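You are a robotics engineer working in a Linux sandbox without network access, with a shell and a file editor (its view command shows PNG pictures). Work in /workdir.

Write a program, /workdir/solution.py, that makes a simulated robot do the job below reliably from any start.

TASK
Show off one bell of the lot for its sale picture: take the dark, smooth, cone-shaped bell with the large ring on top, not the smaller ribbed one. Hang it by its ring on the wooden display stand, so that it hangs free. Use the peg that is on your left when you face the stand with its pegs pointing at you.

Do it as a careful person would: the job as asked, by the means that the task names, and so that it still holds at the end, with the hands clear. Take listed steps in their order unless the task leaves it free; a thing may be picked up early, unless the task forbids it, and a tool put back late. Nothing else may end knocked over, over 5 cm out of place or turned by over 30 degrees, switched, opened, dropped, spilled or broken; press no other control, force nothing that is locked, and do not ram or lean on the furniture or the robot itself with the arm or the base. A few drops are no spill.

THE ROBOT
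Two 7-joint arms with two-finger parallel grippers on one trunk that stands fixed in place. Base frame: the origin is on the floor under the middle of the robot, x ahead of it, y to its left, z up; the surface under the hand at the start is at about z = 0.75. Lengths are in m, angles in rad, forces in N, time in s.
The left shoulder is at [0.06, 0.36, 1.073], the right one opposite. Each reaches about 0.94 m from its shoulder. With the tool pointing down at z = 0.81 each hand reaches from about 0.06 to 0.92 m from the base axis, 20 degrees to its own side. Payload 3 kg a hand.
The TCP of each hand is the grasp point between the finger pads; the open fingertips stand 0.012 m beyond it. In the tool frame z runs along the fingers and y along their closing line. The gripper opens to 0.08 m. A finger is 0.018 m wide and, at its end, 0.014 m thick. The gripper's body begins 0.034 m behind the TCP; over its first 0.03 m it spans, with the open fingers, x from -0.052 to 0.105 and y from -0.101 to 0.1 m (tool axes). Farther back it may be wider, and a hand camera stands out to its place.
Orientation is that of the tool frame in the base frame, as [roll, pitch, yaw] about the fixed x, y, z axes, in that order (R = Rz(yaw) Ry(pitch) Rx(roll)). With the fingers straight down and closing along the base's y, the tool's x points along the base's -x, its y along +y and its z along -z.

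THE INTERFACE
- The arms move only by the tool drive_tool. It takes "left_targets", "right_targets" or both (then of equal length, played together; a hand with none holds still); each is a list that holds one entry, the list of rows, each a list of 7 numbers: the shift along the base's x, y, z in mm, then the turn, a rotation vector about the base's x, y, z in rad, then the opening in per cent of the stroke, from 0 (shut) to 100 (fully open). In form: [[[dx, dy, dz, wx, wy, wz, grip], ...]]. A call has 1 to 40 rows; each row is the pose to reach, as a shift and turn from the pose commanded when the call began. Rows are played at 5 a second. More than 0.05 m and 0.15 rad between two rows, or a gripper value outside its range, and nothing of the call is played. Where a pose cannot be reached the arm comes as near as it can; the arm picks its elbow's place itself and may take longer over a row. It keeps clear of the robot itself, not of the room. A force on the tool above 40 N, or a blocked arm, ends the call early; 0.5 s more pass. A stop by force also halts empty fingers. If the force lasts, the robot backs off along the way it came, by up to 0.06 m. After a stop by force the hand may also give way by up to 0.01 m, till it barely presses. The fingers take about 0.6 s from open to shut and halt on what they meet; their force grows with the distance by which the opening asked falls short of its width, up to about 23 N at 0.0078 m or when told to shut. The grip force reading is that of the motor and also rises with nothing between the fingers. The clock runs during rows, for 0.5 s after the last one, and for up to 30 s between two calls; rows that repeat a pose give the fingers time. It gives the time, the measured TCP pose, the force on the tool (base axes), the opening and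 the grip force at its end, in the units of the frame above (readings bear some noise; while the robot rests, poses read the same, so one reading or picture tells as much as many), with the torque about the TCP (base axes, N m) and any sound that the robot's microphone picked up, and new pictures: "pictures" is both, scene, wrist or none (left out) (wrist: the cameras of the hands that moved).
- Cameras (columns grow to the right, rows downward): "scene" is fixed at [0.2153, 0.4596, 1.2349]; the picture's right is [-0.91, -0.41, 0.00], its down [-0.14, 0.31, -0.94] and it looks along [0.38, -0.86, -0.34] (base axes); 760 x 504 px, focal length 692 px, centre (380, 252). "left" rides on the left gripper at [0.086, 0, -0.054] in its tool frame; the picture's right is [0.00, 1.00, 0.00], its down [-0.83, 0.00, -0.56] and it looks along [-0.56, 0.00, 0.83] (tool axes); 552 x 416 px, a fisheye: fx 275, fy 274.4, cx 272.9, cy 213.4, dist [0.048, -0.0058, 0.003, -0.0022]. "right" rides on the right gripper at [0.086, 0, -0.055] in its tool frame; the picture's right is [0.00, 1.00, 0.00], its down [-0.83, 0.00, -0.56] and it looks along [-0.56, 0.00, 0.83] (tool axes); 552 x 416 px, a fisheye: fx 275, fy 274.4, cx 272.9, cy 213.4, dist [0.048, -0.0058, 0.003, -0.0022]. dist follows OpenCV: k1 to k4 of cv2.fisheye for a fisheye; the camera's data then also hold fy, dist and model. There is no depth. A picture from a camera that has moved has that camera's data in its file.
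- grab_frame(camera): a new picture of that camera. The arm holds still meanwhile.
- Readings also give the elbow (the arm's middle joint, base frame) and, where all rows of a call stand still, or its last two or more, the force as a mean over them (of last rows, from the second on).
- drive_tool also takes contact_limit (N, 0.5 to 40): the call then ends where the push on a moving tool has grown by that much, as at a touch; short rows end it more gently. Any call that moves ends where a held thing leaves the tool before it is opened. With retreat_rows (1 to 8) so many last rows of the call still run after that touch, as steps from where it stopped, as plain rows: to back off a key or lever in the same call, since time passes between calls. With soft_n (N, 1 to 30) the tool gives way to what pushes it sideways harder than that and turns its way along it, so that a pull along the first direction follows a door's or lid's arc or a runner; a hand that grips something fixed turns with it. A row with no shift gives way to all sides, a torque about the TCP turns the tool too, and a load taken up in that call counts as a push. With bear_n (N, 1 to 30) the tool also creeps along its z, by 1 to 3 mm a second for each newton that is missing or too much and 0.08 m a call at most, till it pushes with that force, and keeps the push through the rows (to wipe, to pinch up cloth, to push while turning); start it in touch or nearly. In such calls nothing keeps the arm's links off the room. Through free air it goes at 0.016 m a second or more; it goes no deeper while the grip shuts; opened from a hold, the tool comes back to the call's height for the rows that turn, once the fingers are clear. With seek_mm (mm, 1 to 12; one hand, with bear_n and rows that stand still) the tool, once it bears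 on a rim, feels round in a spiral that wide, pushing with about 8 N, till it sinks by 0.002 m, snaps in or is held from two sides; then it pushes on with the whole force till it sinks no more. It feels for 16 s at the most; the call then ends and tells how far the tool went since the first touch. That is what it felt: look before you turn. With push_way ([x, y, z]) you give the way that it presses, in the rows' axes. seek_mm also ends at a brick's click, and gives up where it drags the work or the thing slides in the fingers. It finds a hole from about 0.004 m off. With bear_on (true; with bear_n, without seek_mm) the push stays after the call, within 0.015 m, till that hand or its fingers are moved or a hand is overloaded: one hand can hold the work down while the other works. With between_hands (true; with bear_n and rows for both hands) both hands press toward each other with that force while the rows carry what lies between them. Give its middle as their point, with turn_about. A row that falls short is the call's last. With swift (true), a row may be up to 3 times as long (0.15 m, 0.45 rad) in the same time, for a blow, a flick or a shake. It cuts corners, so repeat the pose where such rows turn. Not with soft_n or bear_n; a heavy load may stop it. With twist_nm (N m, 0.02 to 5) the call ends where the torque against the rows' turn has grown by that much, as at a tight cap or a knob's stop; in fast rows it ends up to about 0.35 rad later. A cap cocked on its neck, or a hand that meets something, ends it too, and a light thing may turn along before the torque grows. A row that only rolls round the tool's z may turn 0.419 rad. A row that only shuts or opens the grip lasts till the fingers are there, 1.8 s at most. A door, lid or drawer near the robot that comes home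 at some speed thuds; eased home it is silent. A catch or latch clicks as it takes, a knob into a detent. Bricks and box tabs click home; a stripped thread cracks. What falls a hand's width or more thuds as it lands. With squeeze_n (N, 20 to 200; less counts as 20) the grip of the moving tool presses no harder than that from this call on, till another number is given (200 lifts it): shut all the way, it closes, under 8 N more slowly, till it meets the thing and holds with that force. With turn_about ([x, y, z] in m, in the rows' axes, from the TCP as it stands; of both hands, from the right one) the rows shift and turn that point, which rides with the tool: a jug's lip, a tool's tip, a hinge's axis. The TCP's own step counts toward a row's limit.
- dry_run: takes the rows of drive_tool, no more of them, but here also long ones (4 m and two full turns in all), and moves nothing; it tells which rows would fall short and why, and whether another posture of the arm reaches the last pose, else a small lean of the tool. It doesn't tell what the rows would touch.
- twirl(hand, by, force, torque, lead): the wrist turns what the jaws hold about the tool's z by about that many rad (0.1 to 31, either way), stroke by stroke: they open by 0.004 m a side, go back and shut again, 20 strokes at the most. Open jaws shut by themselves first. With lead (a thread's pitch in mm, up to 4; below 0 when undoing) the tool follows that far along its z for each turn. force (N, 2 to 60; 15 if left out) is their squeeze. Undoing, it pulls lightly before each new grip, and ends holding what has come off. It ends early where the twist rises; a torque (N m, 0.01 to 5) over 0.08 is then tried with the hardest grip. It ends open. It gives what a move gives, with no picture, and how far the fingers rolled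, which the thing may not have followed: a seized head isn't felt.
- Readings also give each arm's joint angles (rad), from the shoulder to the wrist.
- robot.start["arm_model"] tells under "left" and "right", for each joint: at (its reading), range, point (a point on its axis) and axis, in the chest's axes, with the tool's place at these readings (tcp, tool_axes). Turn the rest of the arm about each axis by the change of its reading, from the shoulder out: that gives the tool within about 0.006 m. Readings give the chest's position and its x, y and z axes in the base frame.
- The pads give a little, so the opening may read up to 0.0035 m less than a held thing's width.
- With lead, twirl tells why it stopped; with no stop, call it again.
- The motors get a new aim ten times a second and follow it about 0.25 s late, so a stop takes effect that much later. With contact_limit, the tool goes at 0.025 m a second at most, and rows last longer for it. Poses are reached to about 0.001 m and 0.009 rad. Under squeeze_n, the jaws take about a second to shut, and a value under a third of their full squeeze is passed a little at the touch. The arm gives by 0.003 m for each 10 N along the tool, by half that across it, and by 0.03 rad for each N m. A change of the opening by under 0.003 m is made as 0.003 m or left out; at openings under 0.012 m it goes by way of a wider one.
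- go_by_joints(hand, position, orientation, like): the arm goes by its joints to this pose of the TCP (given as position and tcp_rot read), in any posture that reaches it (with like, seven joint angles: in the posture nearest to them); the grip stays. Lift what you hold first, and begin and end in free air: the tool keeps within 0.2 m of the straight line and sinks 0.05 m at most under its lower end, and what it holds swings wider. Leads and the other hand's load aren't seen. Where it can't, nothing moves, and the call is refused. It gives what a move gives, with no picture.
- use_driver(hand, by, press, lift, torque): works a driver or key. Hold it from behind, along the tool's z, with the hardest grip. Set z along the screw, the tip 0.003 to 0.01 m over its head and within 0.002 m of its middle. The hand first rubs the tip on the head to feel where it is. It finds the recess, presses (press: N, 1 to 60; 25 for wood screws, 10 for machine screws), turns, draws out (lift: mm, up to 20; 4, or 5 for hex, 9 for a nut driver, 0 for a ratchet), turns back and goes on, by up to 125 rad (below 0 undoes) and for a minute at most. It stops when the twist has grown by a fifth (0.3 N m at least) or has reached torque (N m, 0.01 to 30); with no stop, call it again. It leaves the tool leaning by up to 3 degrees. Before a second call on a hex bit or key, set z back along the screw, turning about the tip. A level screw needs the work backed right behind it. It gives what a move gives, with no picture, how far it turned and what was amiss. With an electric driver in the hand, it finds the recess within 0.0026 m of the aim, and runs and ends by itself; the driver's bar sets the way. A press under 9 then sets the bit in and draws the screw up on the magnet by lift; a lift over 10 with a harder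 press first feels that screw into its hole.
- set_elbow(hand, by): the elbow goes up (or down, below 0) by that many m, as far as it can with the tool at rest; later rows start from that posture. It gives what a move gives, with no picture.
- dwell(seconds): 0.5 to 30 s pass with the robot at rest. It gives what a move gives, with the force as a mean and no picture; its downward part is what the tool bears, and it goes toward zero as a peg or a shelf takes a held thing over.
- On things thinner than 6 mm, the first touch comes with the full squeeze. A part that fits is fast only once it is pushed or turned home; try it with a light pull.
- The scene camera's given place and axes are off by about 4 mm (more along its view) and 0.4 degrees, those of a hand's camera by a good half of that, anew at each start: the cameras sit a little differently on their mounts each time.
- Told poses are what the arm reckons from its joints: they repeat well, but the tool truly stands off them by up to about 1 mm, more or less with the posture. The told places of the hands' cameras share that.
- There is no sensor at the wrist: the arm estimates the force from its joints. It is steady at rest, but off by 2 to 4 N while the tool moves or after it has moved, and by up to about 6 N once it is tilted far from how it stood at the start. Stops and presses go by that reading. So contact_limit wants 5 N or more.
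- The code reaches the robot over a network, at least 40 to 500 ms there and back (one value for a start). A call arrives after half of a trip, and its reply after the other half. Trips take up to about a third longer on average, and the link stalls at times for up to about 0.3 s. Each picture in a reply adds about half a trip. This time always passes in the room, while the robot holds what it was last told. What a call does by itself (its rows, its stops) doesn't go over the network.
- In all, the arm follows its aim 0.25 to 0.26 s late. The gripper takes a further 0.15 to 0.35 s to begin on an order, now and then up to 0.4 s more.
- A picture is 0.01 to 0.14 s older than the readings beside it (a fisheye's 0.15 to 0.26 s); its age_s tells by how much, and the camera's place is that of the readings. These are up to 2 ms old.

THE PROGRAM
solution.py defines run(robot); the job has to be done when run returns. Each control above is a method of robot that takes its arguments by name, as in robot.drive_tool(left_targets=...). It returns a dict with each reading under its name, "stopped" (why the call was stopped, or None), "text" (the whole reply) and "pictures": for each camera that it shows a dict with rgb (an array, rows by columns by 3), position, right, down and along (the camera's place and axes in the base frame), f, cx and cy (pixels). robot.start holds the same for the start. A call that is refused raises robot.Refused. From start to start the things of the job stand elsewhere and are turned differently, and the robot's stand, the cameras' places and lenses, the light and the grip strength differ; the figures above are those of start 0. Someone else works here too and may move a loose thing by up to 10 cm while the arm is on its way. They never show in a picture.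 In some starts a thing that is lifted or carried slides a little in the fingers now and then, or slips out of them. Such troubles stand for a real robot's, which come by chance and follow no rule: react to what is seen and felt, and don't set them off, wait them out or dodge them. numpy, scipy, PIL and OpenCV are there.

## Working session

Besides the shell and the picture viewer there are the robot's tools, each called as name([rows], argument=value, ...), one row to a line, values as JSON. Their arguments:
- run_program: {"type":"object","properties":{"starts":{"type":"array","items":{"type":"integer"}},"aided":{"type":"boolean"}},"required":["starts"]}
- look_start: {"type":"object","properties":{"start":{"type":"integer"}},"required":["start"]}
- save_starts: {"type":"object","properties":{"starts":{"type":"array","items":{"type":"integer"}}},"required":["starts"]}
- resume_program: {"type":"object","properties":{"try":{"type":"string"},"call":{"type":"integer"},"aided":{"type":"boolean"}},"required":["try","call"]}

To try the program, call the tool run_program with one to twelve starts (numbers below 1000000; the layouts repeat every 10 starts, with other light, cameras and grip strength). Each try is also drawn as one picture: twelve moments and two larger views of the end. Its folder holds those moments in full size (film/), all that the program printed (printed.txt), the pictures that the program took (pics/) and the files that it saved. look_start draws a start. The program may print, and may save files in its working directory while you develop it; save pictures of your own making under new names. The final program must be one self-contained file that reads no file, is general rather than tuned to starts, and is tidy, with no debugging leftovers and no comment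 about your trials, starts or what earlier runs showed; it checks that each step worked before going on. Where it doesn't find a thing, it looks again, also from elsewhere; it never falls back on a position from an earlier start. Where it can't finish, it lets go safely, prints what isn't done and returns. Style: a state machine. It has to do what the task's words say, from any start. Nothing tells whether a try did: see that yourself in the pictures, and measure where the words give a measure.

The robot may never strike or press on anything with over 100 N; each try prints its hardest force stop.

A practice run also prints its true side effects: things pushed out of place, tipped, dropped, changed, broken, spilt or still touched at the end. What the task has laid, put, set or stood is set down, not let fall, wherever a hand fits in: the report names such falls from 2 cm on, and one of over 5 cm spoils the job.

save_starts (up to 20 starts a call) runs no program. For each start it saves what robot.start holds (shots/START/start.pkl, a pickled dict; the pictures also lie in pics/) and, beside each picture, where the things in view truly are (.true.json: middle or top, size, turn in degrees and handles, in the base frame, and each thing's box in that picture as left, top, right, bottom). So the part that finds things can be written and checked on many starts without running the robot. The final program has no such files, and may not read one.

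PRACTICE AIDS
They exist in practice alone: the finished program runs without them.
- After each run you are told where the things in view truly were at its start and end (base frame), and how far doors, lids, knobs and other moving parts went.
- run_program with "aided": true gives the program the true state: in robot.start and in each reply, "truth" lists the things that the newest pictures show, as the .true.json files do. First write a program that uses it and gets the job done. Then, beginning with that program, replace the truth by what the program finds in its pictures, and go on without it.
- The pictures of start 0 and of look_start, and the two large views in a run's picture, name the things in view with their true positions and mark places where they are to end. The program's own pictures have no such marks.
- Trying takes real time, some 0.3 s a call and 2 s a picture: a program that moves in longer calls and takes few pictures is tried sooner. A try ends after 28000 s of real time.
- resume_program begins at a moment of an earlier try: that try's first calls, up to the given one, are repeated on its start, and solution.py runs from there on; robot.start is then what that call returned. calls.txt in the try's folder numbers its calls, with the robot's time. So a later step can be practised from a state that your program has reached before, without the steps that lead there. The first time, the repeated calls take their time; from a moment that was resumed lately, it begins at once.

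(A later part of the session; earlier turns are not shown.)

```bash
cd /workdir && cat parts/80_job.py
```

```text
# ------------------------------------------------------------ state machine

class State(Enum):
    SURVEY = auto()      # find the stand
    SEARCH = auto()      # find the bell
    PLAN = auto()        # choose how to take it
    GRASP = auto()
    CARRY = auto()       # to the front of the peg
    THREAD = auto()
    RELEASE = auto()
    VERIFY = auto()      # see that it hangs
    SET_DOWN = auto()    # on a clear spot, to take it again in a better way
    RECOVER = auto()     # after a slip or a stop
    DONE = auto()
    GIVE_UP = auto()


class Job:
    """Each state is a method that does one step, checks it and names the next state."""

    MOST_STEPS = 250
    MOST_SETBACKS = 5    # in a row, without the bell having been lifted
    SURE = 0.70          # scores of fits: enough to know a thing by, and to follow a known one
    PLAUSIBLE = 0.45
    GLIMPSED = 0.28
    # Tool poses for overviews by the left arm, as x, y, z and yaw; the right arm mirrors them.
    OVERVIEWS = ([(0.36, 0.42, 1.12, 0.1), (0.36, 0.08, 1.12, -0.2), (0.64, -0.02, 1.06, -0.2), (0.70, 0.34, 1.06, -0.3)],
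                 [(0.62, 0.45, 1.06, -1.4), (0.74, 0.12, 1.06, 1.2), (0.50, 0.00, 1.08, -1.3), (0.42, 0.25, 1.08, -2.6)])

    def __init__(self, robot):
        self.robot = robot
        readings = dict(robot.start)
        self.arms = [Arm(robot, side, readings) for side in ("left", "right")]
        self.views = []          # those that the map is carved from
        self.fresh = []          # those taken since the bell last moved
        self.stand = None
        self.bell = None         # where it was last seen
        self.planner = None
        self.grasp = None
        self.held = None         # the bell's pose in the tool frame
        self.hang = None
        self.way_out = None      # a pose from which the hand can rise, while it is close among things
        self.shunned = []
        self.setbacks = 0
        self.trouble = "too many attempts"

    def run(self):
        steps = {State.SURVEY: self.survey, State.SEARCH: self.search, State.PLAN: self.plan,
                 State.GRASP: self.take, State.CARRY: self.carry, State.THREAD: self.thread,
                 State.RELEASE: self.release, State.VERIFY: self.verify, State.SET_DOWN: self.set_down,
                 State.RECOVER: self.recover}
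        state = State.SURVEY
        for _ in range(self.MOST_STEPS):
            if state not in steps or self.setbacks >= self.MOST_SETBACKS:
                break
            try:
                state = steps[state]()
            except Dropped:
                state = State.RECOVER
            except (Blocked, self.robot.Refused) as stop:
                state = self.setback(str(stop), State.RECOVER)
        self.finish(state is State.DONE)

    def setback(self, trouble, state):
        self.trouble = trouble
        self.setbacks += 1
        return state

    # ---- getting about

    def travel(self, goal):
        """Take the working hand to goal, over whatever is on the table."""
        arm = self.arm
        if self.planner is None:
            height = max(FREE_Z, goal.p[2], arm.pose.p[2])
            for pose in (arm.pose, goal):
                if np.abs(arm.pose.p - [*pose.p[:2], height]).max() > 0.005:
                    arm.move(Pose([*pose.p[:2], height], pose.R))
            arm.move(goal)
            return
        if self.held is not None and self.planner.under_stand(arm.pose, hand_points(arm.opening, self.held)):
            self.withdraw()
        path = self.planner.route(arm, goal, self.held)
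        if path is None:
            arm.raise_elbow()
            path = self.planner.route(arm, goal, self.held)
        if path is None:
            raise Blocked("there is no clear way for the arm")
        self.way_out = None
        arm.follow(path)

    def straighten(self):
        """Give the empty working arm the elbow-up posture that the plans count on."""
        if self.arm.twisted:
            self.travel(self.arm.rest)
            self.arm.untwist()
        self.arm.raise_elbow()

    def make_way(self, pose):
        """Before a short move among things, see that the arm's links will stay clear of them."""
        path = line(self.arm.pose, pose, 0.02)
        if not self.planner.can_follow(self.arm, path, 0.025):
            self.arm.raise_elbow()
            if not self.planner.can_follow(self.arm, path, 0.003):
                raise Blocked("the arm would touch something")

    def withdraw(self):
        if self.way_out is not None:
            way_out, self.way_out = self.way_out, None
            self.arm.move(way_out, 0.015)

    def use(self, arm):
        """Make arm the working one, with the other at rest and its own camera calibrated."""
        if arm is not self.arm:
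            self.travel(self.arm.rest)
            self.arm = arm
        if self.stand is not None and not arm.calibrated:
            self.calibrate()

    def look_from(self, poses):
        """Take a picture from each of the poses that can be got to."""
        views = []
        self.straighten()
        for pose in itertools.compress(poses, self.arm.solve(poses)[1]):
            if self.planner is None or self.planner.route(self.arm, pose) is not None:
                self.travel(pose)
                views.append(self.arm.look())
        self.views = self.views[-24:] + views
        self.fresh = self.fresh[-8:] + views
        return views

    def overview(self, number):
        sign = self.arm.sign
        return self.look_from([Pose([x, sign * y, z], tool_axes(sign * yaw)) for x, y, z, yaw in self.OVERVIEWS[number]])

    def look_round(self, point, height, turns, back=0.0):
        """Look down at point from several sides, from height or as much higher as the things there need."""
        arm, poses = self.arm, []
        for yaw in arm.bearing(point) + np.array(turns):
            place = np.r_[point[:2], height] - back * turn(yaw * Z) @ X
            place -= max(0, arm.span(place) - 0.775) * turn(arm.bearing(place) * Z) @ X
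            pose = Pose(place, tool_axes(yaw))
            if self.planner is not None:
                pose.p[2] = max(height, self.planner.hover_height(arm, pose))
            poses.append(pose)
        return self.look_from(poses)

    def look_from_above(self, point):
        """Look straight down from both sides of point, with the hand leaning outward under its camera."""
        bearing = self.arm.bearing(point)
        out, side = turn(bearing * Z).T[:2]
        axes = tool_axes(bearing + math.pi, -0.6 * side)
        self.look_from([Pose(np.r_[point[:2], 1.0] - 0.03 * out + way * side, axes) for way in (-0.1, 0.1)])

    def look_from_low(self, point):
        self.look_round(point, TABLE_Z + 0.13, (2.4, 0.8, -0.8, -2.4), back=0.05)

    def remap(self, bell=None):
        self.planner = Planner(self.arms, TableMap(self.views, self.stand, bell))

    # ---- the stand

    def calibrate(self):
        """Fit the stand, and with it the mount of the working hand's camera."""
        earlier = [view for view in self.fresh if view.mount is self.arm.mount]
        views = self.look_round(self.stand.p, FREE_Z, (-1.3, 0, 1.3), back=0.06)
        rough = find_stand(views)
        if rough is not None:
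            before = self.arm.mount.copy()
            level = Pose([*rough.pose.p[:2], TABLE_Z], turn(math.atan2(rough.pose.R[1, 0], rough.pose.R[0, 0]) * Z))
            fit = fit_pose(STAND, level, views + earlier, [0.01, 0.01, 0.0004, 0.001, 0.001, 0.1], (12, 8, 5, 3, 2, 2),
                           calibrate=not self.arm.calibrated)
            if stand_support(fit) > self.SURE and peg_support(fit.pose, views) > self.PLAUSIBLE:
                self.stand, self.arm.calibrated = fit.pose, True
                self.remap()
                return
            self.arm.mount[:] = before
        self.stand = self.planner = None
        raise Blocked("the stand with its pegs could not be made out")

    def survey(self):
        for arm in self.arms:
            self.arm = arm
            self.travel(arm.rest)
        self.fresh = []
        for number, arm in itertools.product(range(len(self.OVERVIEWS)), self.arms[::-1 if self.setbacks % 2 else 1]):
            self.use(arm)
            self.overview(number)
            fit = find_stand(self.fresh)
            if fit is not None and stand_support(fit) > self.PLAUSIBLE:
                self.stand = fit.pose
                self.calibrate()
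                return State.SEARCH
        return self.setback("the display stand was not found", State.SURVEY)

    def stand_in(self, view):
        """The stand as this view from nearby shows it, or None if it is not where it was."""
        def hidden(_, points):
            bell = view.tool @ self.held
            return BELL.blocks(bell.local(view.camera.p), bell.local(points))

        fit = fit_pose(STAND, self.stand, [view], [0.003, 0.003, 0.001, 0.003, 0.003, 0.02], (8, 5, 3, 2),
                       hidden if self.held is not None else None)
        return fit.pose if stand_support(fit) > self.PLAUSIBLE else None

    # ---- the bell

    def inspect(self, spot):
        """Look closely at what may be the bell, with the arm that is nearer to it. Gives its pose, or None."""
        self.use(min(self.arms, key=lambda arm: arm.span(spot) - 0.06 * (arm is self.arm)))
        views = self.look_round(spot, TABLE_Z + 0.15, (1.5, 0, -1.5))
        if len(views) < 3:
            views += self.look_round(spot, TABLE_Z + 0.15, (2.5, -2.5))
        spot = np.r_[spot[:2], floor_under(spot, self.stand)]
        fit = bell_at(spot, views, self.stand)
        if fit is None or not is_dark(fit.pose.apply(BELL.BODY_MIDDLE), views):
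            return None
        if bell_score(fit) < 0.85 and len(views) >= 3:
            fit = max(fit, propped_bell_at(spot, views, self.stand), key=bell_score)
        # Seen from the side the cone will do, for the ring may lie on something dark.
        sure = bell_score(fit) > self.SURE or not is_upright(fit.pose) and fit.support[BELL.CONE] > 0.78
        return fit.pose if sure else None

    def candidates(self, least):
        """Places within reach that may hold the bell; better matches and those near its last place first."""
        rated = []
        for spot in dark_spots(self.fresh, self.planner.table):
            fit = bell_at(spot, self.fresh, self.stand) if min(arm.span(spot) for arm in self.arms) < 0.93 else None
            if fit is not None:
                nearness = 0 if self.bell is None else ramp(np.linalg.norm((spot - self.bell.p)[:2]), 0.25, 0.08)
                rated.append((bell_score(fit) + 0.2 * nearness, fit.pose.apply(BELL.BODY_MIDDLE)))
        return [spot for merit, spot in sorted(rated, key=lambda entry: -entry[0]) if merit > least]

    def search_rounds(self):
        """Look from ever more places; after each look, tell how good a match is worth a closer one."""
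        if not self.fresh and self.bell is not None:
            self.look_round(self.bell.p, FREE_Z, (1.0, -1.0), back=0.05)
        yield 0.72
        arms = sorted(self.arms, key=lambda arm: arm is not self.arm)
        for number, least in enumerate((0.62, self.PLAUSIBLE)):
            for arm in arms:
                self.use(arm)
                self.overview(number)
                yield least

    def search(self):
        others = []
        for least in self.search_rounds():
            spots = [spot for spot in self.candidates(least)
                     if all(np.linalg.norm(spot - other) > 0.012 for other in others)]
            for spot in spots[:3]:
                bell = self.inspect(spot)
                if bell is not None:
                    self.bell = bell
                    return State.PLAN
                others.append(spot)
            if self.hanging_bell(self.fresh) is not None:
                return State.VERIFY
        self.fresh = []
        return self.setback("the bell with the large ring was not found", State.SEARCH)

    def plan(self):
        """Choose a grasp. Where there seems to be little room, more views show how much there truly is."""
        for easy, more_views in ((2.0, self.look_from_above), (3.5, self.look_from_low), (np.inf, None)):
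            self.remap(self.bell)
            self.grasp = self.planner.grasp(self.bell, self.shunned)
            if more_views is None or self.grasp is not None and self.grasp.cost < easy:
                break
            more_views(self.bell.p)
        if self.grasp is not None:
            return State.GRASP
        self.fresh = []
        return self.setback("the hand cannot get at the bell", State.SEARCH)

    def bell_in_hand(self, view):
        """The held bell's pose in the tool frame, allowing for a slide or a twist in the fingers; or None."""
        bell, tool = view.tool @ self.held, view.tool
        guesses = [bell.turned(swing * tool.R[:, 1], tool.p).shifted(-slide * Z)
                   for slide in (0, 0.004, 0.008) for swing in (0, -0.25, 0.25)]
        if self.grasp.grip is Grip.RIM:
            guesses += [bell.turned(twist * tool.R[:, 2], tool.p) for twist in (-0.5, -0.25, 0.25, 0.5)]
        best = None
        for guess in guesses:
            fit = fit_pose(BELL, guess, [view], [0.003] * 3 + [0.15] * 3, (9, 6, 4, 3, 2))
            best = max(best or fit, fit, key=held_score)
            if held_score(best) > 0.9:
                break
        return tool.inverse() @ best.pose if held_score(best) > self.PLAUSIBLE else None

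    def check_hold(self):
        """Measure how the bell sits in the fingers. Gives the view, and whether the hold is good."""
        view, grip = self.arm.look(), self.grasp.grip
        held = self.bell_in_hand(view)
        if held is not None:
            self.held = held
        return view, held is not None and grip.least < self.arm.width < grip.most

    def take(self):
        """Come down in steps, following the bell in the pictures, then grip it and check the hold."""
        _, arm, grip, move, _ = self.grasp
        self.use(arm)
        arm.opening = grip.opening
        self.straighten()
        self.travel(move.entry)
        self.fresh = []
        self.shunned.append(move.tool)
        self.make_way(move.tool)
        self.way_out = move.entry
        bell, tool, way = self.bell, move.tool, move.entry.p - move.tool.p
        for distance in (np.linalg.norm(way), 0.03, 0.012, 0.0):
            arm.move(tool.shifted(distance * unit(way)), 0.01, contact_limit=10)
            fit = fit_pose(BELL, bell, [arm.look()], [0.002, 0.002, 0.0005, 0.02, 0.02, 0.08], (8, 5, 3, 2),
                           behind_stand(self.stand))
            shift = fit.pose.apply(BELL.BODY_MIDDLE) - self.bell.apply(BELL.BODY_MIDDLE)
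            if held_score(fit) < self.GLIMPSED or np.linalg.norm(shift) > 0.005:
                self.withdraw()
                return self.setback("the bell was not where it had been seen", State.SEARCH)
            if held_score(fit) > self.PLAUSIBLE:
                bell, tool = fit.pose, move.tool.shifted(shift * [1, 1, 0])
        arm.close_fingers()
        self.held = arm.pose.inverse() @ bell
        self.held.p[1] -= self.held.apply(BELL.RIM_MIDDLE if grip is Grip.RIM else BELL.RING_MIDDLE)[1]
        if grip is not Grip.RIM and arm.width < Grip.RING_EDGES.least:
            self.held = face_on(self.held)
            self.grasp = self.grasp._replace(grip=Grip.RING_FACES, goal=Goal.STAND)
        if not (arm.gripping and self.check_hold()[1]):
            self.let_go(grip.opening)
            self.withdraw()
            return self.setback("the fingers did not get a good hold of the bell", State.SEARCH)
        arm.holding = True
        self.shunned.pop()
        self.setbacks = 0
        return State.CARRY if self.grasp.goal is Goal.HANG else State.SET_DOWN

    def set_down(self):
        arm, grip = self.arm, self.grasp.grip
        goals = [Goal.LIE] if self.grasp.goal is Goal.LIE else [Goal.STAND, Goal.LIE]
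        for _ in range(3):
            moves = (self.planner.set_down(arm, self.held, grip, arm.pose, goal) for goal in goals)
            move = next(filter(None, moves), None)
            if move is None:
                raise Blocked("there is no clear spot to set the bell down on")
            planned = self.held
            self.travel(move.tool.shifted(0.016 * unit(move.entry.p - move.tool.p)))
            self.check_hold()
            if np.linalg.norm(self.held.apply(BELL.BODY_MIDDLE) - planned.apply(BELL.BODY_MIDDLE)) < 0.002:
                break
        self.make_way(move.tool)
        self.way_out = move.entry
        with contextlib.suppress(Blocked):    # a touch on the table ends the way down
            arm.move(move.tool, 0.005, contact_limit=7)
        self.let_go(grip.opening)
        self.withdraw()
        return State.SEARCH

    def let_go(self, opening):
        if self.held is not None:
            self.bell, self.held, self.fresh = self.arm.pose @ self.held, None, []
        self.arm.set_fingers(opening)

    # ---- the peg

    def peg_miss(self, bell):
        """The depth of the bell's ring along the peg, and how far the ring's middle is off the peg's axis."""
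        along = unit(STAND.PEG_ROOT - STAND.PEG_TIP)
        ring = self.stand.local(bell.apply(BELL.RING_MIDDLE)) - STAND.PEG_TIP
        return ring @ along, ring - (ring @ along) * along

    def carry(self):
        for _ in range(4):
            self.hang = self.planner.hang(self.arm, self.held)
            if self.hang is None:
                break
            planned = self.held
            self.travel(self.hang.entry)
            view, good = self.check_hold()
            stand = self.stand_in(view)
            if stand is None:
                self.calibrate()
                continue
            self.stand = stand
            if not good:
                break
            if np.abs(self.held.R - planned.R).max() < 0.2:
                return State.THREAD
        return self.setback("the ring could not be lined up with the peg", State.SET_DOWN)

    def thread(self):
        """Put the ring over the peg's tip, see that it is on, then slide it along and lower it."""
        arm = self.arm
        aimed, over_tip, seated = (at_peg(self.stand, self.hang.tool.R, self.held, depth)
                                   for depth in (-0.018, 0.010, PEG_SEAT))
        self.make_way(seated)
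        self.way_out = arm.pose
        arm.follow(polyline([arm.pose, aimed, over_tip], 0.0075))
        view, good = self.check_hold()
        stand, miss = self.stand_in(view), self.peg_miss(arm.pose @ self.held)[1]
        if not good or stand is None or np.linalg.norm(stand.p - self.stand.p) > 0.004 or np.linalg.norm(miss) > 0.0042:
            self.withdraw()
            return self.setback("the peg did not go through the ring", State.CARRY)
        seated = at_peg(self.stand, self.hang.tool.R, self.held, PEG_SEAT)
        self.way_out = arm.pose.shifted(0.055 * Z)
        arm.follow(polyline([arm.pose, seated, seated.shifted((0.001 - RING_PLAY) * Z)], 0.005))
        return State.RELEASE

    def release(self):
        self.way_out = self.arm.pose.shifted(0.055 * Z)
        self.let_go(0.022)
        self.arm.set_fingers(Grip.RING_EDGES.opening)
        self.withdraw()
        return State.VERIFY

    def hanging_bell(self, views):
        """The Fit of a bell that hangs by its ring on the left peg in these views, or None."""
        hidden = behind_stand(self.stand)
        views = views_of(self.stand.apply(STAND.peg_point(PEG_SEAT) - 0.025 * Z), views, hidden, 3)
        if not views:
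            return None
        start = self.stand.apply(STAND.PEG_TIP) - RING_PLAY * Z - BELL.RING_MIDDLE
        poses = [Pose(start, self.stand.R @ turn((math.pi / 2 + swing) * Z)) for swing in (0, -0.5, 0.5)]
        shifts = (STAND.peg_point(np.arange(0, 0.047, 0.002)) - STAND.PEG_TIP) @ self.stand.R.T
        fit = max((fit_pose(BELL, pose, views, [0.002] * 3 + [0.1, 0.1, 0.3], (5, 3, 2), hidden)
                   for pose in match_outline(poses, shifts, views)), key=held_score)
        depth, miss = self.peg_miss(fit.pose)
        on_peg = depth > 0.001 and np.linalg.norm(miss + RING_PLAY * Z) < 0.004 and is_upright(fit.pose)
        return fit if on_peg and held_score(fit) > 0.55 else None

    def verify(self):
        self.arm.wait(2.0)
        if self.hanging_bell([self.arm.look()]) is not None:
            return State.DONE
        peg = self.stand.apply(STAND.peg_point(PEG_SEAT))
        front = wrap(math.atan2(self.stand.R[1, 1], self.stand.R[0, 1]) - self.arm.bearing(peg))
        views = self.look_round(peg, peg[2] + 0.06, front + np.array([-0.9, 0, 0.9]))
        return State.DONE if self.hanging_bell(views) is not None else State.SEARCH

    # ---- when things go wrong

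    def recover(self):
        arm = self.arm
        arm.wait(1.0)
        if self.held is not None and arm.gripping:
            arm.holding = True
            self.withdraw()
            self.check_hold()
            return State.SET_DOWN
        at_the_peg = self.held is not None and np.linalg.norm(self.peg_miss(arm.pose @ self.held)[1]) < 0.01
        self.let_go(min(STROKE, arm.width + 0.01))
        self.withdraw()
        arm.opening = max(arm.opening, Grip.RING_EDGES.opening)
        self.fresh = []
        return State.SURVEY if self.stand is None else State.VERIFY if at_the_peg else State.SEARCH

    def finish(self, done):
        """Leave the hand empty and clear of everything, and tell how it went."""
        for step in (self.withdraw, self.lay_aside, lambda: self.travel(self.arm.rest)):
            with contextlib.suppress(Blocked, Dropped, self.robot.Refused):
                step()
        print("The bell hangs by its ring on the left peg." if done
              else f"Not done: the bell does not hang on the left peg, because {self.trouble}.")

    def lay_aside(self):
        if self.held is not None:
            self.set_down()


def run(robot):
    Job(robot).run()
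```

```bash
cd /workdir && cat parts/70_plan.py
```

```text
# ---------------------------------------------------------------- planning

class Grip(Enum):
    """Ways to take the bell: the opening beforehand, and the least and most width when held."""

    RING_EDGES = 0.036, 0.0105, 0.017     # leaves the hole free
    RING_FACES = 0.026, LEAST_HELD_WIDTH, 0.017
    RIM = 0.046, 0.018, 0.034

    def __init__(self, opening, least, most):
        self.opening, self.least, self.most = opening, least, most


class Goal(Enum):
    """What a grasp is for: the peg, or a clear spot from which a better grasp can be had."""

    HANG, STAND, LIE = auto(), auto(), auto()


Move = namedtuple("Move", "cost tool entry")    # to the pose tool, by way of the pose entry
Grasp = namedtuple("Grasp", "cost arm grip move goal")

PEG_FRONT = -0.036    # depths of the ring along the peg, from its tip
PEG_SEAT = 0.024
CARRY_STEP = 0.035    # from row to row
CARRY_MARGIN = 0.008  # above the table and all on it
RING_PLAY = BELL.RING_RADIUS - BELL.WIRE_RADIUS - STAND.PEG_RADIUS


def box_points(boxes, spacing, faces=1):
    """Points that lie on at least so many faces of one of the boxes."""
    clouds = []
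    for low, high in boxes:
        steps = [np.linspace(a, b, math.ceil((b - a) / spacing) + 1) for a, b in zip(low, high)]
        grid = np.stack(np.meshgrid(*steps), -1).reshape(-1, 3)
        clouds.append(grid[((grid == low) | (grid == high)).sum(1) >= faces])
    return np.vstack(clouds)


@functools.cache
def finger_points(width):
    return box_points(finger_boxes(width), 0.005)


BODY_POINTS = box_points(np.vstack([PALM_BOXES, FITTING_BOXES]), 0.012)
BODY_EDGES = box_points(np.vstack([PALM_BOXES, FITTING_BOXES]), 0.017, faces=2)


def hand_points(width, held=None):
    """Points on the whole hand, and on the bell that it holds."""
    bell = [] if held is None else [held.apply(BELL.points[::23])]
    return np.vstack([BODY_POINTS, finger_points(width)[::3]] + bell)


def square_cost(value, scale):
    return (value / scale) ** 2


def lean_of(tool):
    return math.degrees(angle_between(tool.R[:, 2], -Z))


def is_upright(bell):
    return bell.R[2, 2] > math.cos(math.radians(40))


def pinch(point, closing, down, pitch, roll, beyond, aside=0.0):
    """The tool pose whose fingertips reach by beyond past point; pitch and roll are in degrees."""
    R = np.array([np.cross(closing, down), closing, down]).T
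    R = R @ turn(math.radians(roll) * X) @ turn(math.radians(pitch) * Y)
    return Pose(point + R @ [aside, 0, beyond - FINGERTIP], R)


def ring_pinches(bell):
    """(cost, grip, tool pose) for a standing bell. A rolled finger must stay short of the cone."""
    ring, down = bell.apply(BELL.RING_MIDDLE), -bell.R[:, 2]
    edge_on = [(0, 0.014), (0, 0.009), (12, 0.013), (-12, 0.013), (22, 0.009), (-22, 0.009), (30, 0.007), (-30, 0.007)]
    face_on = [(0, 0.008), (12, 0.007), (-12, 0.007)]
    turns = [(Grip.RING_EDGES, a, square_cost(a, 16), edge_on) for a in (0, -8, 8, -16, 16)]
    turns += [(Grip.RING_FACES, 90 + a, square_cost(a, 70), face_on) for a in range(-60, 61, 15)]
    for (grip, yaw, cost, rolls), flip, pitch in itertools.product(turns, (1, -1), range(-30, 51, 5)):
        closing = flip * bell.R @ turn(math.radians(yaw) * Z) @ Y
        for roll, beyond in rolls:
            extra = square_cost(pitch, 50) + square_cost(roll, 40) + 60 * (0.014 - beyond)
            yield cost + extra, grip, pinch(ring, closing, down, pitch, roll, beyond)


def rim_pinch(bell, flip, skew, pitch, beyond, aside):
    """A level pinch across the rim of a lying bell; the more askew, the more it takes of the cone."""
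    closing = flip * turn(math.radians(skew) * Z) @ unit(np.cross(Z, bell.R[:, 2]))
    point = bell.apply(BELL.RIM_MIDDLE + abs(skew) / 10000 * Z)
    return pinch(point, closing, -Z, pitch, 0, beyond, aside)


def rim_pinches(bell, skews):
    """(cost, grip, tool pose) for a lying bell."""
    holds = [(0.0115, 0.0), (0.009, 0.0), (0.007, 0.0), (0.007, 0.003), (0.007, -0.003), (0.005, 0.0)]
    for flip, skew, pitch, (beyond, aside) in itertools.product((1, -1), skews, range(-27, 55, 3), holds):
        cost = square_cost(skew, 45) + square_cost(pitch, 120) + square_cost(0.0115 - beyond, 0.008) + 30 * abs(aside)
        yield cost, Grip.RIM, rim_pinch(bell, flip, skew, pitch, beyond, aside)


def face_on(held):
    """How a held bell sits once the fingers have turned its ring flat against them."""
    hole = held.R[:, 0] * math.copysign(1, held.R[1, 0])
    return held.turned(unit(np.cross(hole, Y)) * angle_between(hole, Y), held.apply(BELL.RING_MIDDLE))


def at_peg(stand, axes, held, depth):
    """The tool pose with these axes that puts the held bell's ring at that depth on the peg."""
    return Pose(stand.apply(STAND.peg_point(depth)) - axes @ held.apply(BELL.RING_MIDDLE), axes)


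def cheapest(options, complete):
    """The cheapest of what complete makes of the options; it only adds to their costs, or gives None."""
    best = None
    for option in sorted(options, key=lambda option: option[0]):
        if option[0] >= (best.cost if best else np.inf):
            break
        result = complete(*option)
        if result and (not best or result.cost < best.cost):
            best = result
    return best


def resample(corners, lengths, count):
    """So many evenly spaced points on each of the polylines, whose sides have these lengths."""
    ends = np.cumsum(lengths, axis=1)[:, None]
    passed = ramp(np.linspace(0, 1, count)[:, None] * ends[..., -1:], ends - lengths[:, None], ends + 1e-9)
    return corners[:, :1] + passed @ np.diff(corners, axis=1)


def breed(middle, spread, cost, rounds=40, brood=120):
    """Seek arrays about middle for which cost is low, by varying the best ever less. Gives the best of some rounds."""
    chance = np.random.default_rng(0)
    best, costs, winners = middle[None], cost(middle[None]), []
    for scale in np.geomspace(1.2, 0.08, rounds):
        change = chance.normal(size=(brood, *middle.shape)) * (chance.random((brood, *middle.shape)) < 0.4)
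        young = best[chance.integers(len(best), size=brood)] + scale * spread * change
        best, costs = np.vstack([best, young]), np.r_[costs, cost(young)]
        order = np.argsort(costs)[:brood // 8]
        best, costs = best[order], costs[order]
        winners.append(best[0])
    return winners[::-4]


def reachable(arm, options):
    """The options whose last entry, a tool pose, the arm reaches."""
    return list(itertools.compress(options, arm.solve([option[-1] for option in options])[1])) if options else []


class Planner:
    """Chooses grasps, poses and routes that keep the hand and the arm clear of all else."""

    DETOUR_COST = 2.0     # of having to set the bell down and take it again
    LEAST_LINK_GAP = 0.007

    def __init__(self, arms, table):
        self.arms, self.table = arms, table

    def stand_gap(self, points):
        points = self.table.stand.local(points)
        gaps, near = np.ones(points.shape[:-1]), np.hypot(points[..., 0], points[..., 1]) < 0.17
        gaps[near] = distance_to_boxes(points[near], STAND.SOLIDS)
        return gaps.min(-1)

    def crowding(self, tool, width):
        """A cost for how near the hand comes to things; infinite where it would run into one."""
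        body, fingers = tool.apply(BODY_POINTS), tool.apply(finger_points(width))
        if self.table.above(body, 0).min() < 0 or body[:, 2].min() < TABLE_Z + 0.004:
            return np.inf
        brushing = np.mean(self.table.above(fingers, 0) < 0)
        if brushing > 0.2 or fingers[:, 2].min() < TABLE_Z + 0.0015:
            return np.inf
        body_gap = self.stand_gap(body)
        if body_gap < 0.005 or self.stand_gap(fingers) < 0.0015:
            return np.inf
        near = sum(ramp(self.table.above(body, aside).min(), 0.012, 0) for aside in (0.008, 0.012, 0.016))
        grazing = ramp(self.table.above(body, 0.004).min(), 0.005, -0.003)
        return 25 * brushing + 0.2 * near + 2.5 * grazing + square_cost(max(0, 0.016 - body_gap), 0.01)

    def link_gap(self, arm, joints):
        """How near the arm's links come to anything in each of these postures."""
        balls = arm.links(joints.reshape(-1, 7))
        below = np.minimum(self.table.above(balls, arm.LINK_RADIUS) + 0.01, balls[..., 2] - TABLE_Z).min(1)
        return np.minimum(self.stand_gap(balls), below).reshape(joints.shape[:-1]) - arm.LINK_RADIUS

    def passage(self, arm, corners, width):
        """The cost of the tightest place as the hand goes from corner to corner, and from the last one up."""
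        corners = corners + [corners[-1].shifted(max(0, FREE_Z - corners[-1].p[2]) * Z)]
        path = corners[:1] + polyline(corners, 0.02)
        cost = max(self.crowding(pose, width) for pose in path)
        if cost == np.inf:
            return cost
        joints, reached = arm.solve(path)
        gap = self.link_gap(arm, joints).min()
        return cost + ramp(gap, 0.025, 0.005) if reached.all() and gap > self.LEAST_LINK_GAP else np.inf

    def way_in(self, arm, cost, tool, width):
        """A Move down to tool with the fingers at width, or None; cost covers the pose itself."""
        closing, back, best = tool.R[:, 1], -tool.R[:, 2], None
        for way in (0.07 * unit(Z - closing[2] * closing), 0.07 * back, 0.15 * back):
            extra = self.passage(arm, [tool, tool.shifted(way)], width) - self.crowding(tool, width)
            if cost + extra < (best.cost if best else np.inf):
                best = Move(cost + extra, tool, tool.shifted(way))
            if extra < 0.1:
                break
        return best

    def grasp(self, bell, shunned):
        """The best Grasp of the bell by either arm, or None; it keeps off the shunned tool poses."""
        if is_upright(bell):
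            pinches = list(ring_pinches(bell))
            ways = {Goal.HANG: [pinch for pinch in pinches if pinch[1] is Grip.RING_EDGES],
                    Goal.STAND: [(cost + self.DETOUR_COST, grip, tool) for cost, grip, tool in pinches]}
        else:
            ways = {Goal.STAND: [(cost + self.resting(tool.inverse() @ bell, grip, Goal.STAND)[0], grip, tool)
                                 for cost, grip, tool in rim_pinches(bell, [0])
                                 if tool.R[:, 2] @ bell.R[:, 2] < 0.05],
                    Goal.LIE: [(cost + self.DETOUR_COST, grip, tool)
                               for cost, grip, tool in rim_pinches(bell, range(-42, 43, 14))]}
        options = []
        for goal, pinches in ways.items():
            for cost, grip, tool in pinches:
                cost += self.crowding(tool, grip.opening) + sum(
                    np.abs(tool.p - other.p).max() < 0.015 and np.abs(tool.R - other.R).max() < 0.2 for other in shunned)
                if cost < np.inf:
                    options.append((cost, grip, goal, tool))
        sequels = {}

        def complete(cost, arm, grip, goal, tool):
            move, held = self.way_in(arm, cost, tool, grip.opening), tool.inverse() @ bell
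            key = arm, goal, tuple(np.round(held.R[:, 2], 2))
            if move and key not in sequels:
                sequels[key] = self.hang(arm, held) if goal is Goal.HANG else self.set_down(arm, held, grip, tool, goal)
            if not (move and sequels[key]):
                return None
            roll = np.ptp(arm.solve([tool, sequels[key].tool])[0][:, 6])
            return Grasp(move.cost + (goal is Goal.HANG) * (sequels[key].cost + 0.1 * roll), arm, grip, move, goal)

        return cheapest([(cost + ramp(arm.span(bell.p), 0.6, 1.0), arm, *rest)
                         for arm in self.arms for cost, *rest in reachable(arm, options)], complete)

    def hang(self, arm, held):
        """A Move that threads the held bell onto the peg and can be left upward, or None."""
        stand, options = self.table.stand, []
        for side, tilt, swing, roll in itertools.product((1, -1), (0, -12, 12, -24, 24), (0, -15, 15), (0, -12, 12)):
            bell = stand.R @ turn(np.radians([tilt, roll, swing])) @ turn(side * math.pi / 2 * Z)
            tool = at_peg(stand, bell @ held.R.T, held, PEG_SEAT)
            camera_behind = tool.R[:, 0] @ stand.R[:, 1] > 0
            cost = square_cost(tilt, 35) + square_cost(swing, 25) + square_cost(roll, 25) + 0.5 * camera_behind
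            cost += square_cost(lean_of(tool), 90) + self.crowding(tool.shifted(-0.003 * Z), Grip.RING_EDGES.opening)
            options.append((cost, tool))

        def complete(cost, tool):
            front = at_peg(stand, tool.R, held, PEG_FRONT)
            cost += max(self.passage(arm, [tool], Grip.RING_EDGES.opening), self.passage(arm, [tool, front], 0.014))
            return Move(cost, tool, front) if cost < np.inf else None

        return cheapest(reachable(arm, options), complete)

    @staticmethod
    def resting(held, grip, goal):
        """A cost, and the tool pose that sets the held bell down at the origin as the goal asks.

        Where the hand is in the way of standing it up fully, the bell is let go
        leaning a little, and rights itself.
        """
        if goal is Goal.STAND:
            hinge, aim = unit(np.cross(held.R.T @ -Z, Z)), 0
            frames = [turn(tilt * hinge) @ held.R.T for tilt in np.radians(np.arange(0, 39, 2))]
        else:
            aim = BELL.LYING_TILT
            frames = [tool_axes(0, pitch * Y) for pitch in np.radians(np.arange(-30, 61, 3))]
        best = np.inf, None
        for R in frames:
            bell = Pose(R=R) @ held
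            bell_low = bell.p[2] + (BELL.points @ bell.R[2]).min()
            low = min(bell_low - 0.0005, (finger_points(grip.opening) @ R[2]).min() - 0.002,
                      (BODY_POINTS @ R[2]).min() - 0.0045)
            cost = square_cost(angle_between(bell.R[:, 2], Z) - aim, 0.8) + square_cost(bell_low - low, 0.006)
            if bell_low - low < 0.005 and cost < best[0]:
                best = cost, Pose([-bell.p[0], -bell.p[1], -low], R)
        return best

    def clear_spots(self, arm, near):
        """Roomy places on the table within easy reach, with their costs; the best first."""
        spots, room = self.table.grid[::8, ::8].reshape(-1, 3), self.table.room[::8, ::8].ravel()
        room = np.minimum(room, distance_to_boxes(self.table.stand.local(spots), STAND.BOXES) - 0.06)
        peg = self.table.stand.apply(STAND.PEG_TIP)
        hanger = min(self.arms, key=lambda other: other.span(peg))
        cost = 0.5 * np.linalg.norm(spots - near, axis=1) + ramp(room, 0.13, 0.03)
        for user in (arm, hanger):
            cost += 10 * np.maximum(0, np.abs(user.span(spots) - 0.55) - 0.14)
        order = [k for k in np.argsort(cost) if room[k] > 0.04]
        return [(cost[k], spots[k]) for k in order[:12]]

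    def set_down(self, arm, held, grip, tool, goal):
        """A Move from tool that leaves the held bell standing or lying on a clear spot, or None."""
        rest = self.resting(held, grip, goal)[1]
        if rest is None:
            return None
        unturned = yaw_and_lean(tool.R)[0] - yaw_and_lean(rest.R)[0]
        options = []
        for cost, spot in self.clear_spots(arm, tool.p):
            for spin in np.radians(np.arange(-150, 181, 30)):
                pose = Pose(spot, turn((unturned + spin) * Z)) @ rest
                options.append((cost + 0.05 * abs(spin) + self.crowding(pose, grip.opening), pose))

        def complete(cost, pose):
            useful = goal is Goal.STAND or self.can_be_righted(pose @ held)
            return self.way_in(arm, cost, pose, grip.opening) if useful else None

        return cheapest(reachable(arm, options), complete)

    def can_be_righted(self, bell):
        """Whether a hand can get at a lying bell from the side of its mouth."""
        tools = rim_pinch(bell, 1, 0, 45, 0.007, 0), rim_pinch(bell, -1, 0, -24, 0.007, 0)
        return any(self.passage(arm, [tool], Grip.RIM.opening) < 0.5 for arm in self.arms for tool in tools)

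    def clear_height(self, tool, points, margin, aside):
        """The least height of the tool at which the points clear all within aside of them by the margin."""
        return tool.p[2] + margin - self.table.above(tool.apply(points), aside, everything=True).min()

    def hover_height(self, arm, tool):
        """The least height at which the hand and the arm can stay over a place."""
        height = self.clear_height(tool, hand_points(arm.opening), 0.025, 0.02)
        for height in np.arange(max(height, tool.p[2]), FREE_Z, 0.02):
            if self.link_gap(arm, arm.solve([Pose([*tool.p[:2], height], tool.R)])[0]).min() > 0.02:
                return height
        return FREE_Z

    def under_stand(self, tool, points):
        """Whether the bar or a peg is in the way of rising straight up."""
        return min(self.stand_gap(tool.apply(points) + rise * Z) for rise in np.arange(0.005, 0.2, 0.005)) < 0.003

    def can_follow(self, arm, path, gap=LEAST_LINK_GAP):
        """Whether the arm, from the posture that it has, keeps its links clear along the path."""
        places, frames = places_and_frames(path)
        joints, strain = arm.predict(places[None], frames[None], 12)
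        least = min(gap, self.link_gap(arm, arm.joints) - 0.002)
        return strain[0] == 0 and self.link_gap(arm, joints).min() > least

    @staticmethod
    def plain_tracks(start, goal, spin):
        """Ways from start to goal: straight, or bent in the middle."""
        direct = line(start, goal, 0.02, spin)
        yield [start] + direct
        for aside, angle in itertools.product((0.08, 0.18), np.radians(np.arange(0, 360, 45))):
            via = direct[(len(direct) - 1) // 2].shifted(aside * turn(angle * Z) @ X)
            yield [start] + line(start, via, 0.02, spin / 2) + line(via, goal, 0.02, spin / 2)

    def fall_harm(self, arm, places, heights, tilts):
        """How bad it would be if the bell fell from these heights, with its axis so far off the vertical.

        It is worse near things, near the table's edge and at the end of the arm's reach.
        """
        room, inland = self.table.at(self.table.room, places), self.table.at(self.table.inland, places)
        bounce = ramp(heights, 0.005, 0.06) * (0.3 + ramp(room / (0.03 + heights), 1, 0))
        harm = 0.12 + bounce + 0.2 * ramp(tilts, 0.1, 0.9) ** 2
        return harm * (1 + 3 * ramp(arm.span(places), 0.7, 0.85)) + 3 * ramp(inland / (0.05 + heights), 1, 0)

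    def low_tracks(self, arm, goal, held, spin):
        """Ways on which a fall of the held bell would do least harm, found by breeding their corners.

        A corner holds the tool's place, its yaw and its lean.
        """
        start = arm.pose
        bell = held.apply(BELL.points[::47])
        rig = np.float32(np.vstack([bell, box_points(finger_boxes(arm.opening), 0.03), BODY_EDGES]))

        def harm(corners):
            rows = np.linalg.norm(np.diff(corners, axis=1) / np.repeat([CARRY_STEP, TURN_STEP], 3), axis=2)
            track = resample(corners, rows, 61)
            places, frames = track[..., :3], tool_axes(track[..., 3], track[..., [4, 5, 5]] * [1, 1, 0])
            points = np.float32(places[:, :, None]) + rig @ np.float32(frames).swapaxes(2, 3)
            clear = np.hstack([self.table.above(points[:, :3], 0.004, everything=True).min(2),
                               self.table.above(points[:, 3:], 0.012, everything=True).min(2)])
            lift = np.maximum(0, CARRY_MARGIN - clear)
            lift[:, [0, -1]] = 0
            places[..., 2] += lift
            rows = np.hypot(rows.sum(1, keepdims=True) / 60, np.diff(lift) / CARRY_STEP)
            harms = self.fall_harm(arm, points[:, :, 0], lift + points[:, :, :len(bell), 2].min(2) - TABLE_Z,
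                                   np.arccos(np.clip(frames[..., 2, :] @ held.R[:, 2], -1, 1)))
            joints, strain = arm.predict(places[:, 3::3], frames[:, 3::3], 2)
            strain += 10 * np.maximum(0, 0.02 - self.link_gap(arm, joints)).sum(1)
            return (rows * (harms[:, 1:] + harms[:, :-1]) / 2).sum(1) + 20 * strain

        (yaw, lean), last_lean = yaw_and_lean(start.R), yaw_and_lean(goal.R)[1]
        straight = np.linspace(np.r_[start.p, yaw, lean[:2]], np.r_[goal.p, yaw + spin, last_lean[:2]], 7)
        straight[1:-1, 2] = start.p[2]
        spread = np.outer([0, 0.5, 0.8, 1, 1, 0.7, 0], [0.1, 0.1, 0.02, 0.8, 0.25, 0.25])
        for corners in breed(straight, spread, harm):
            poses = [Pose(corner[:3], tool_axes(corner[3], [*corner[4:], 0])) for corner in corners]
            yield [start] + [pose for a, b, angle in zip(poses, poses[1:], np.diff(corners[:, 3]))
                             for pose in line(a, b, 0.012, angle)]

    def route(self, arm, goal, held=None):
        """Poses that take the hand over all things to goal, or None.

        A held bell is kept low and away from other things, so that a fall does little harm.
        """
        start, carrying = arm.pose, held is not None
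        points = hand_points(arm.opening, held)
        spin = wrap(yaw_and_lean(goal.R)[0] - yaw_and_lean(start.R)[0], arm.spin_to(goal))
        tracks = [*self.plain_tracks(start, goal, spin), *(self.low_tracks(arm, goal, held, spin) if carrying else ())]
        routes = []
        for track in tracks:
            margins = [(CARRY_MARGIN, min(0.004 * k, 0.008)) if carrying else (0.02, 0.016) for k in range(len(track))]
            need = [self.clear_height(pose, points, *margin) for pose, margin in zip(track, margins)]
            need = np.maximum(ndimage.maximum_filter1d(need, 3), [pose.p[2] for pose in track])
            if need.max() > FREE_Z + 0.1:
                continue
            steps = np.arange(len(track))
            heights = (need - 0.025 * np.abs(steps - steps[:, None])).max(1)
            for extra in (0, 0.03, 0.08):
                path = [start] + [Pose([*pose.p[:2], z + extra], pose.R) for pose, z in zip(track, heights)] + [goal]
                routes.append((self.route_cost(arm, path, held) + 30 * extra, path))
        for _, path in sorted(routes, key=lambda route: route[0]):
            path = respaced(path, CARRY_STEP if carrying else 0.04)
            if self.can_follow(arm, path):
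                return path
        return None

    def route_cost(self, arm, path, held):
        rows = rows_between(path, CARRY_STEP)
        if held is None:
            return 0.03 * rows.sum()
        bells = np.array([(pose @ held).apply(BELL.points[::23]) for pose in path])
        tilts = np.array([angle_between(pose.R @ held.R[:, 2], Z) for pose in path])
        harms = self.fall_harm(arm, bells.mean(1), np.maximum(0, bells[..., 2].min(1) - TABLE_Z), tilts)
        return rows @ (harms[1:] + harms[:-1]) / 2
```

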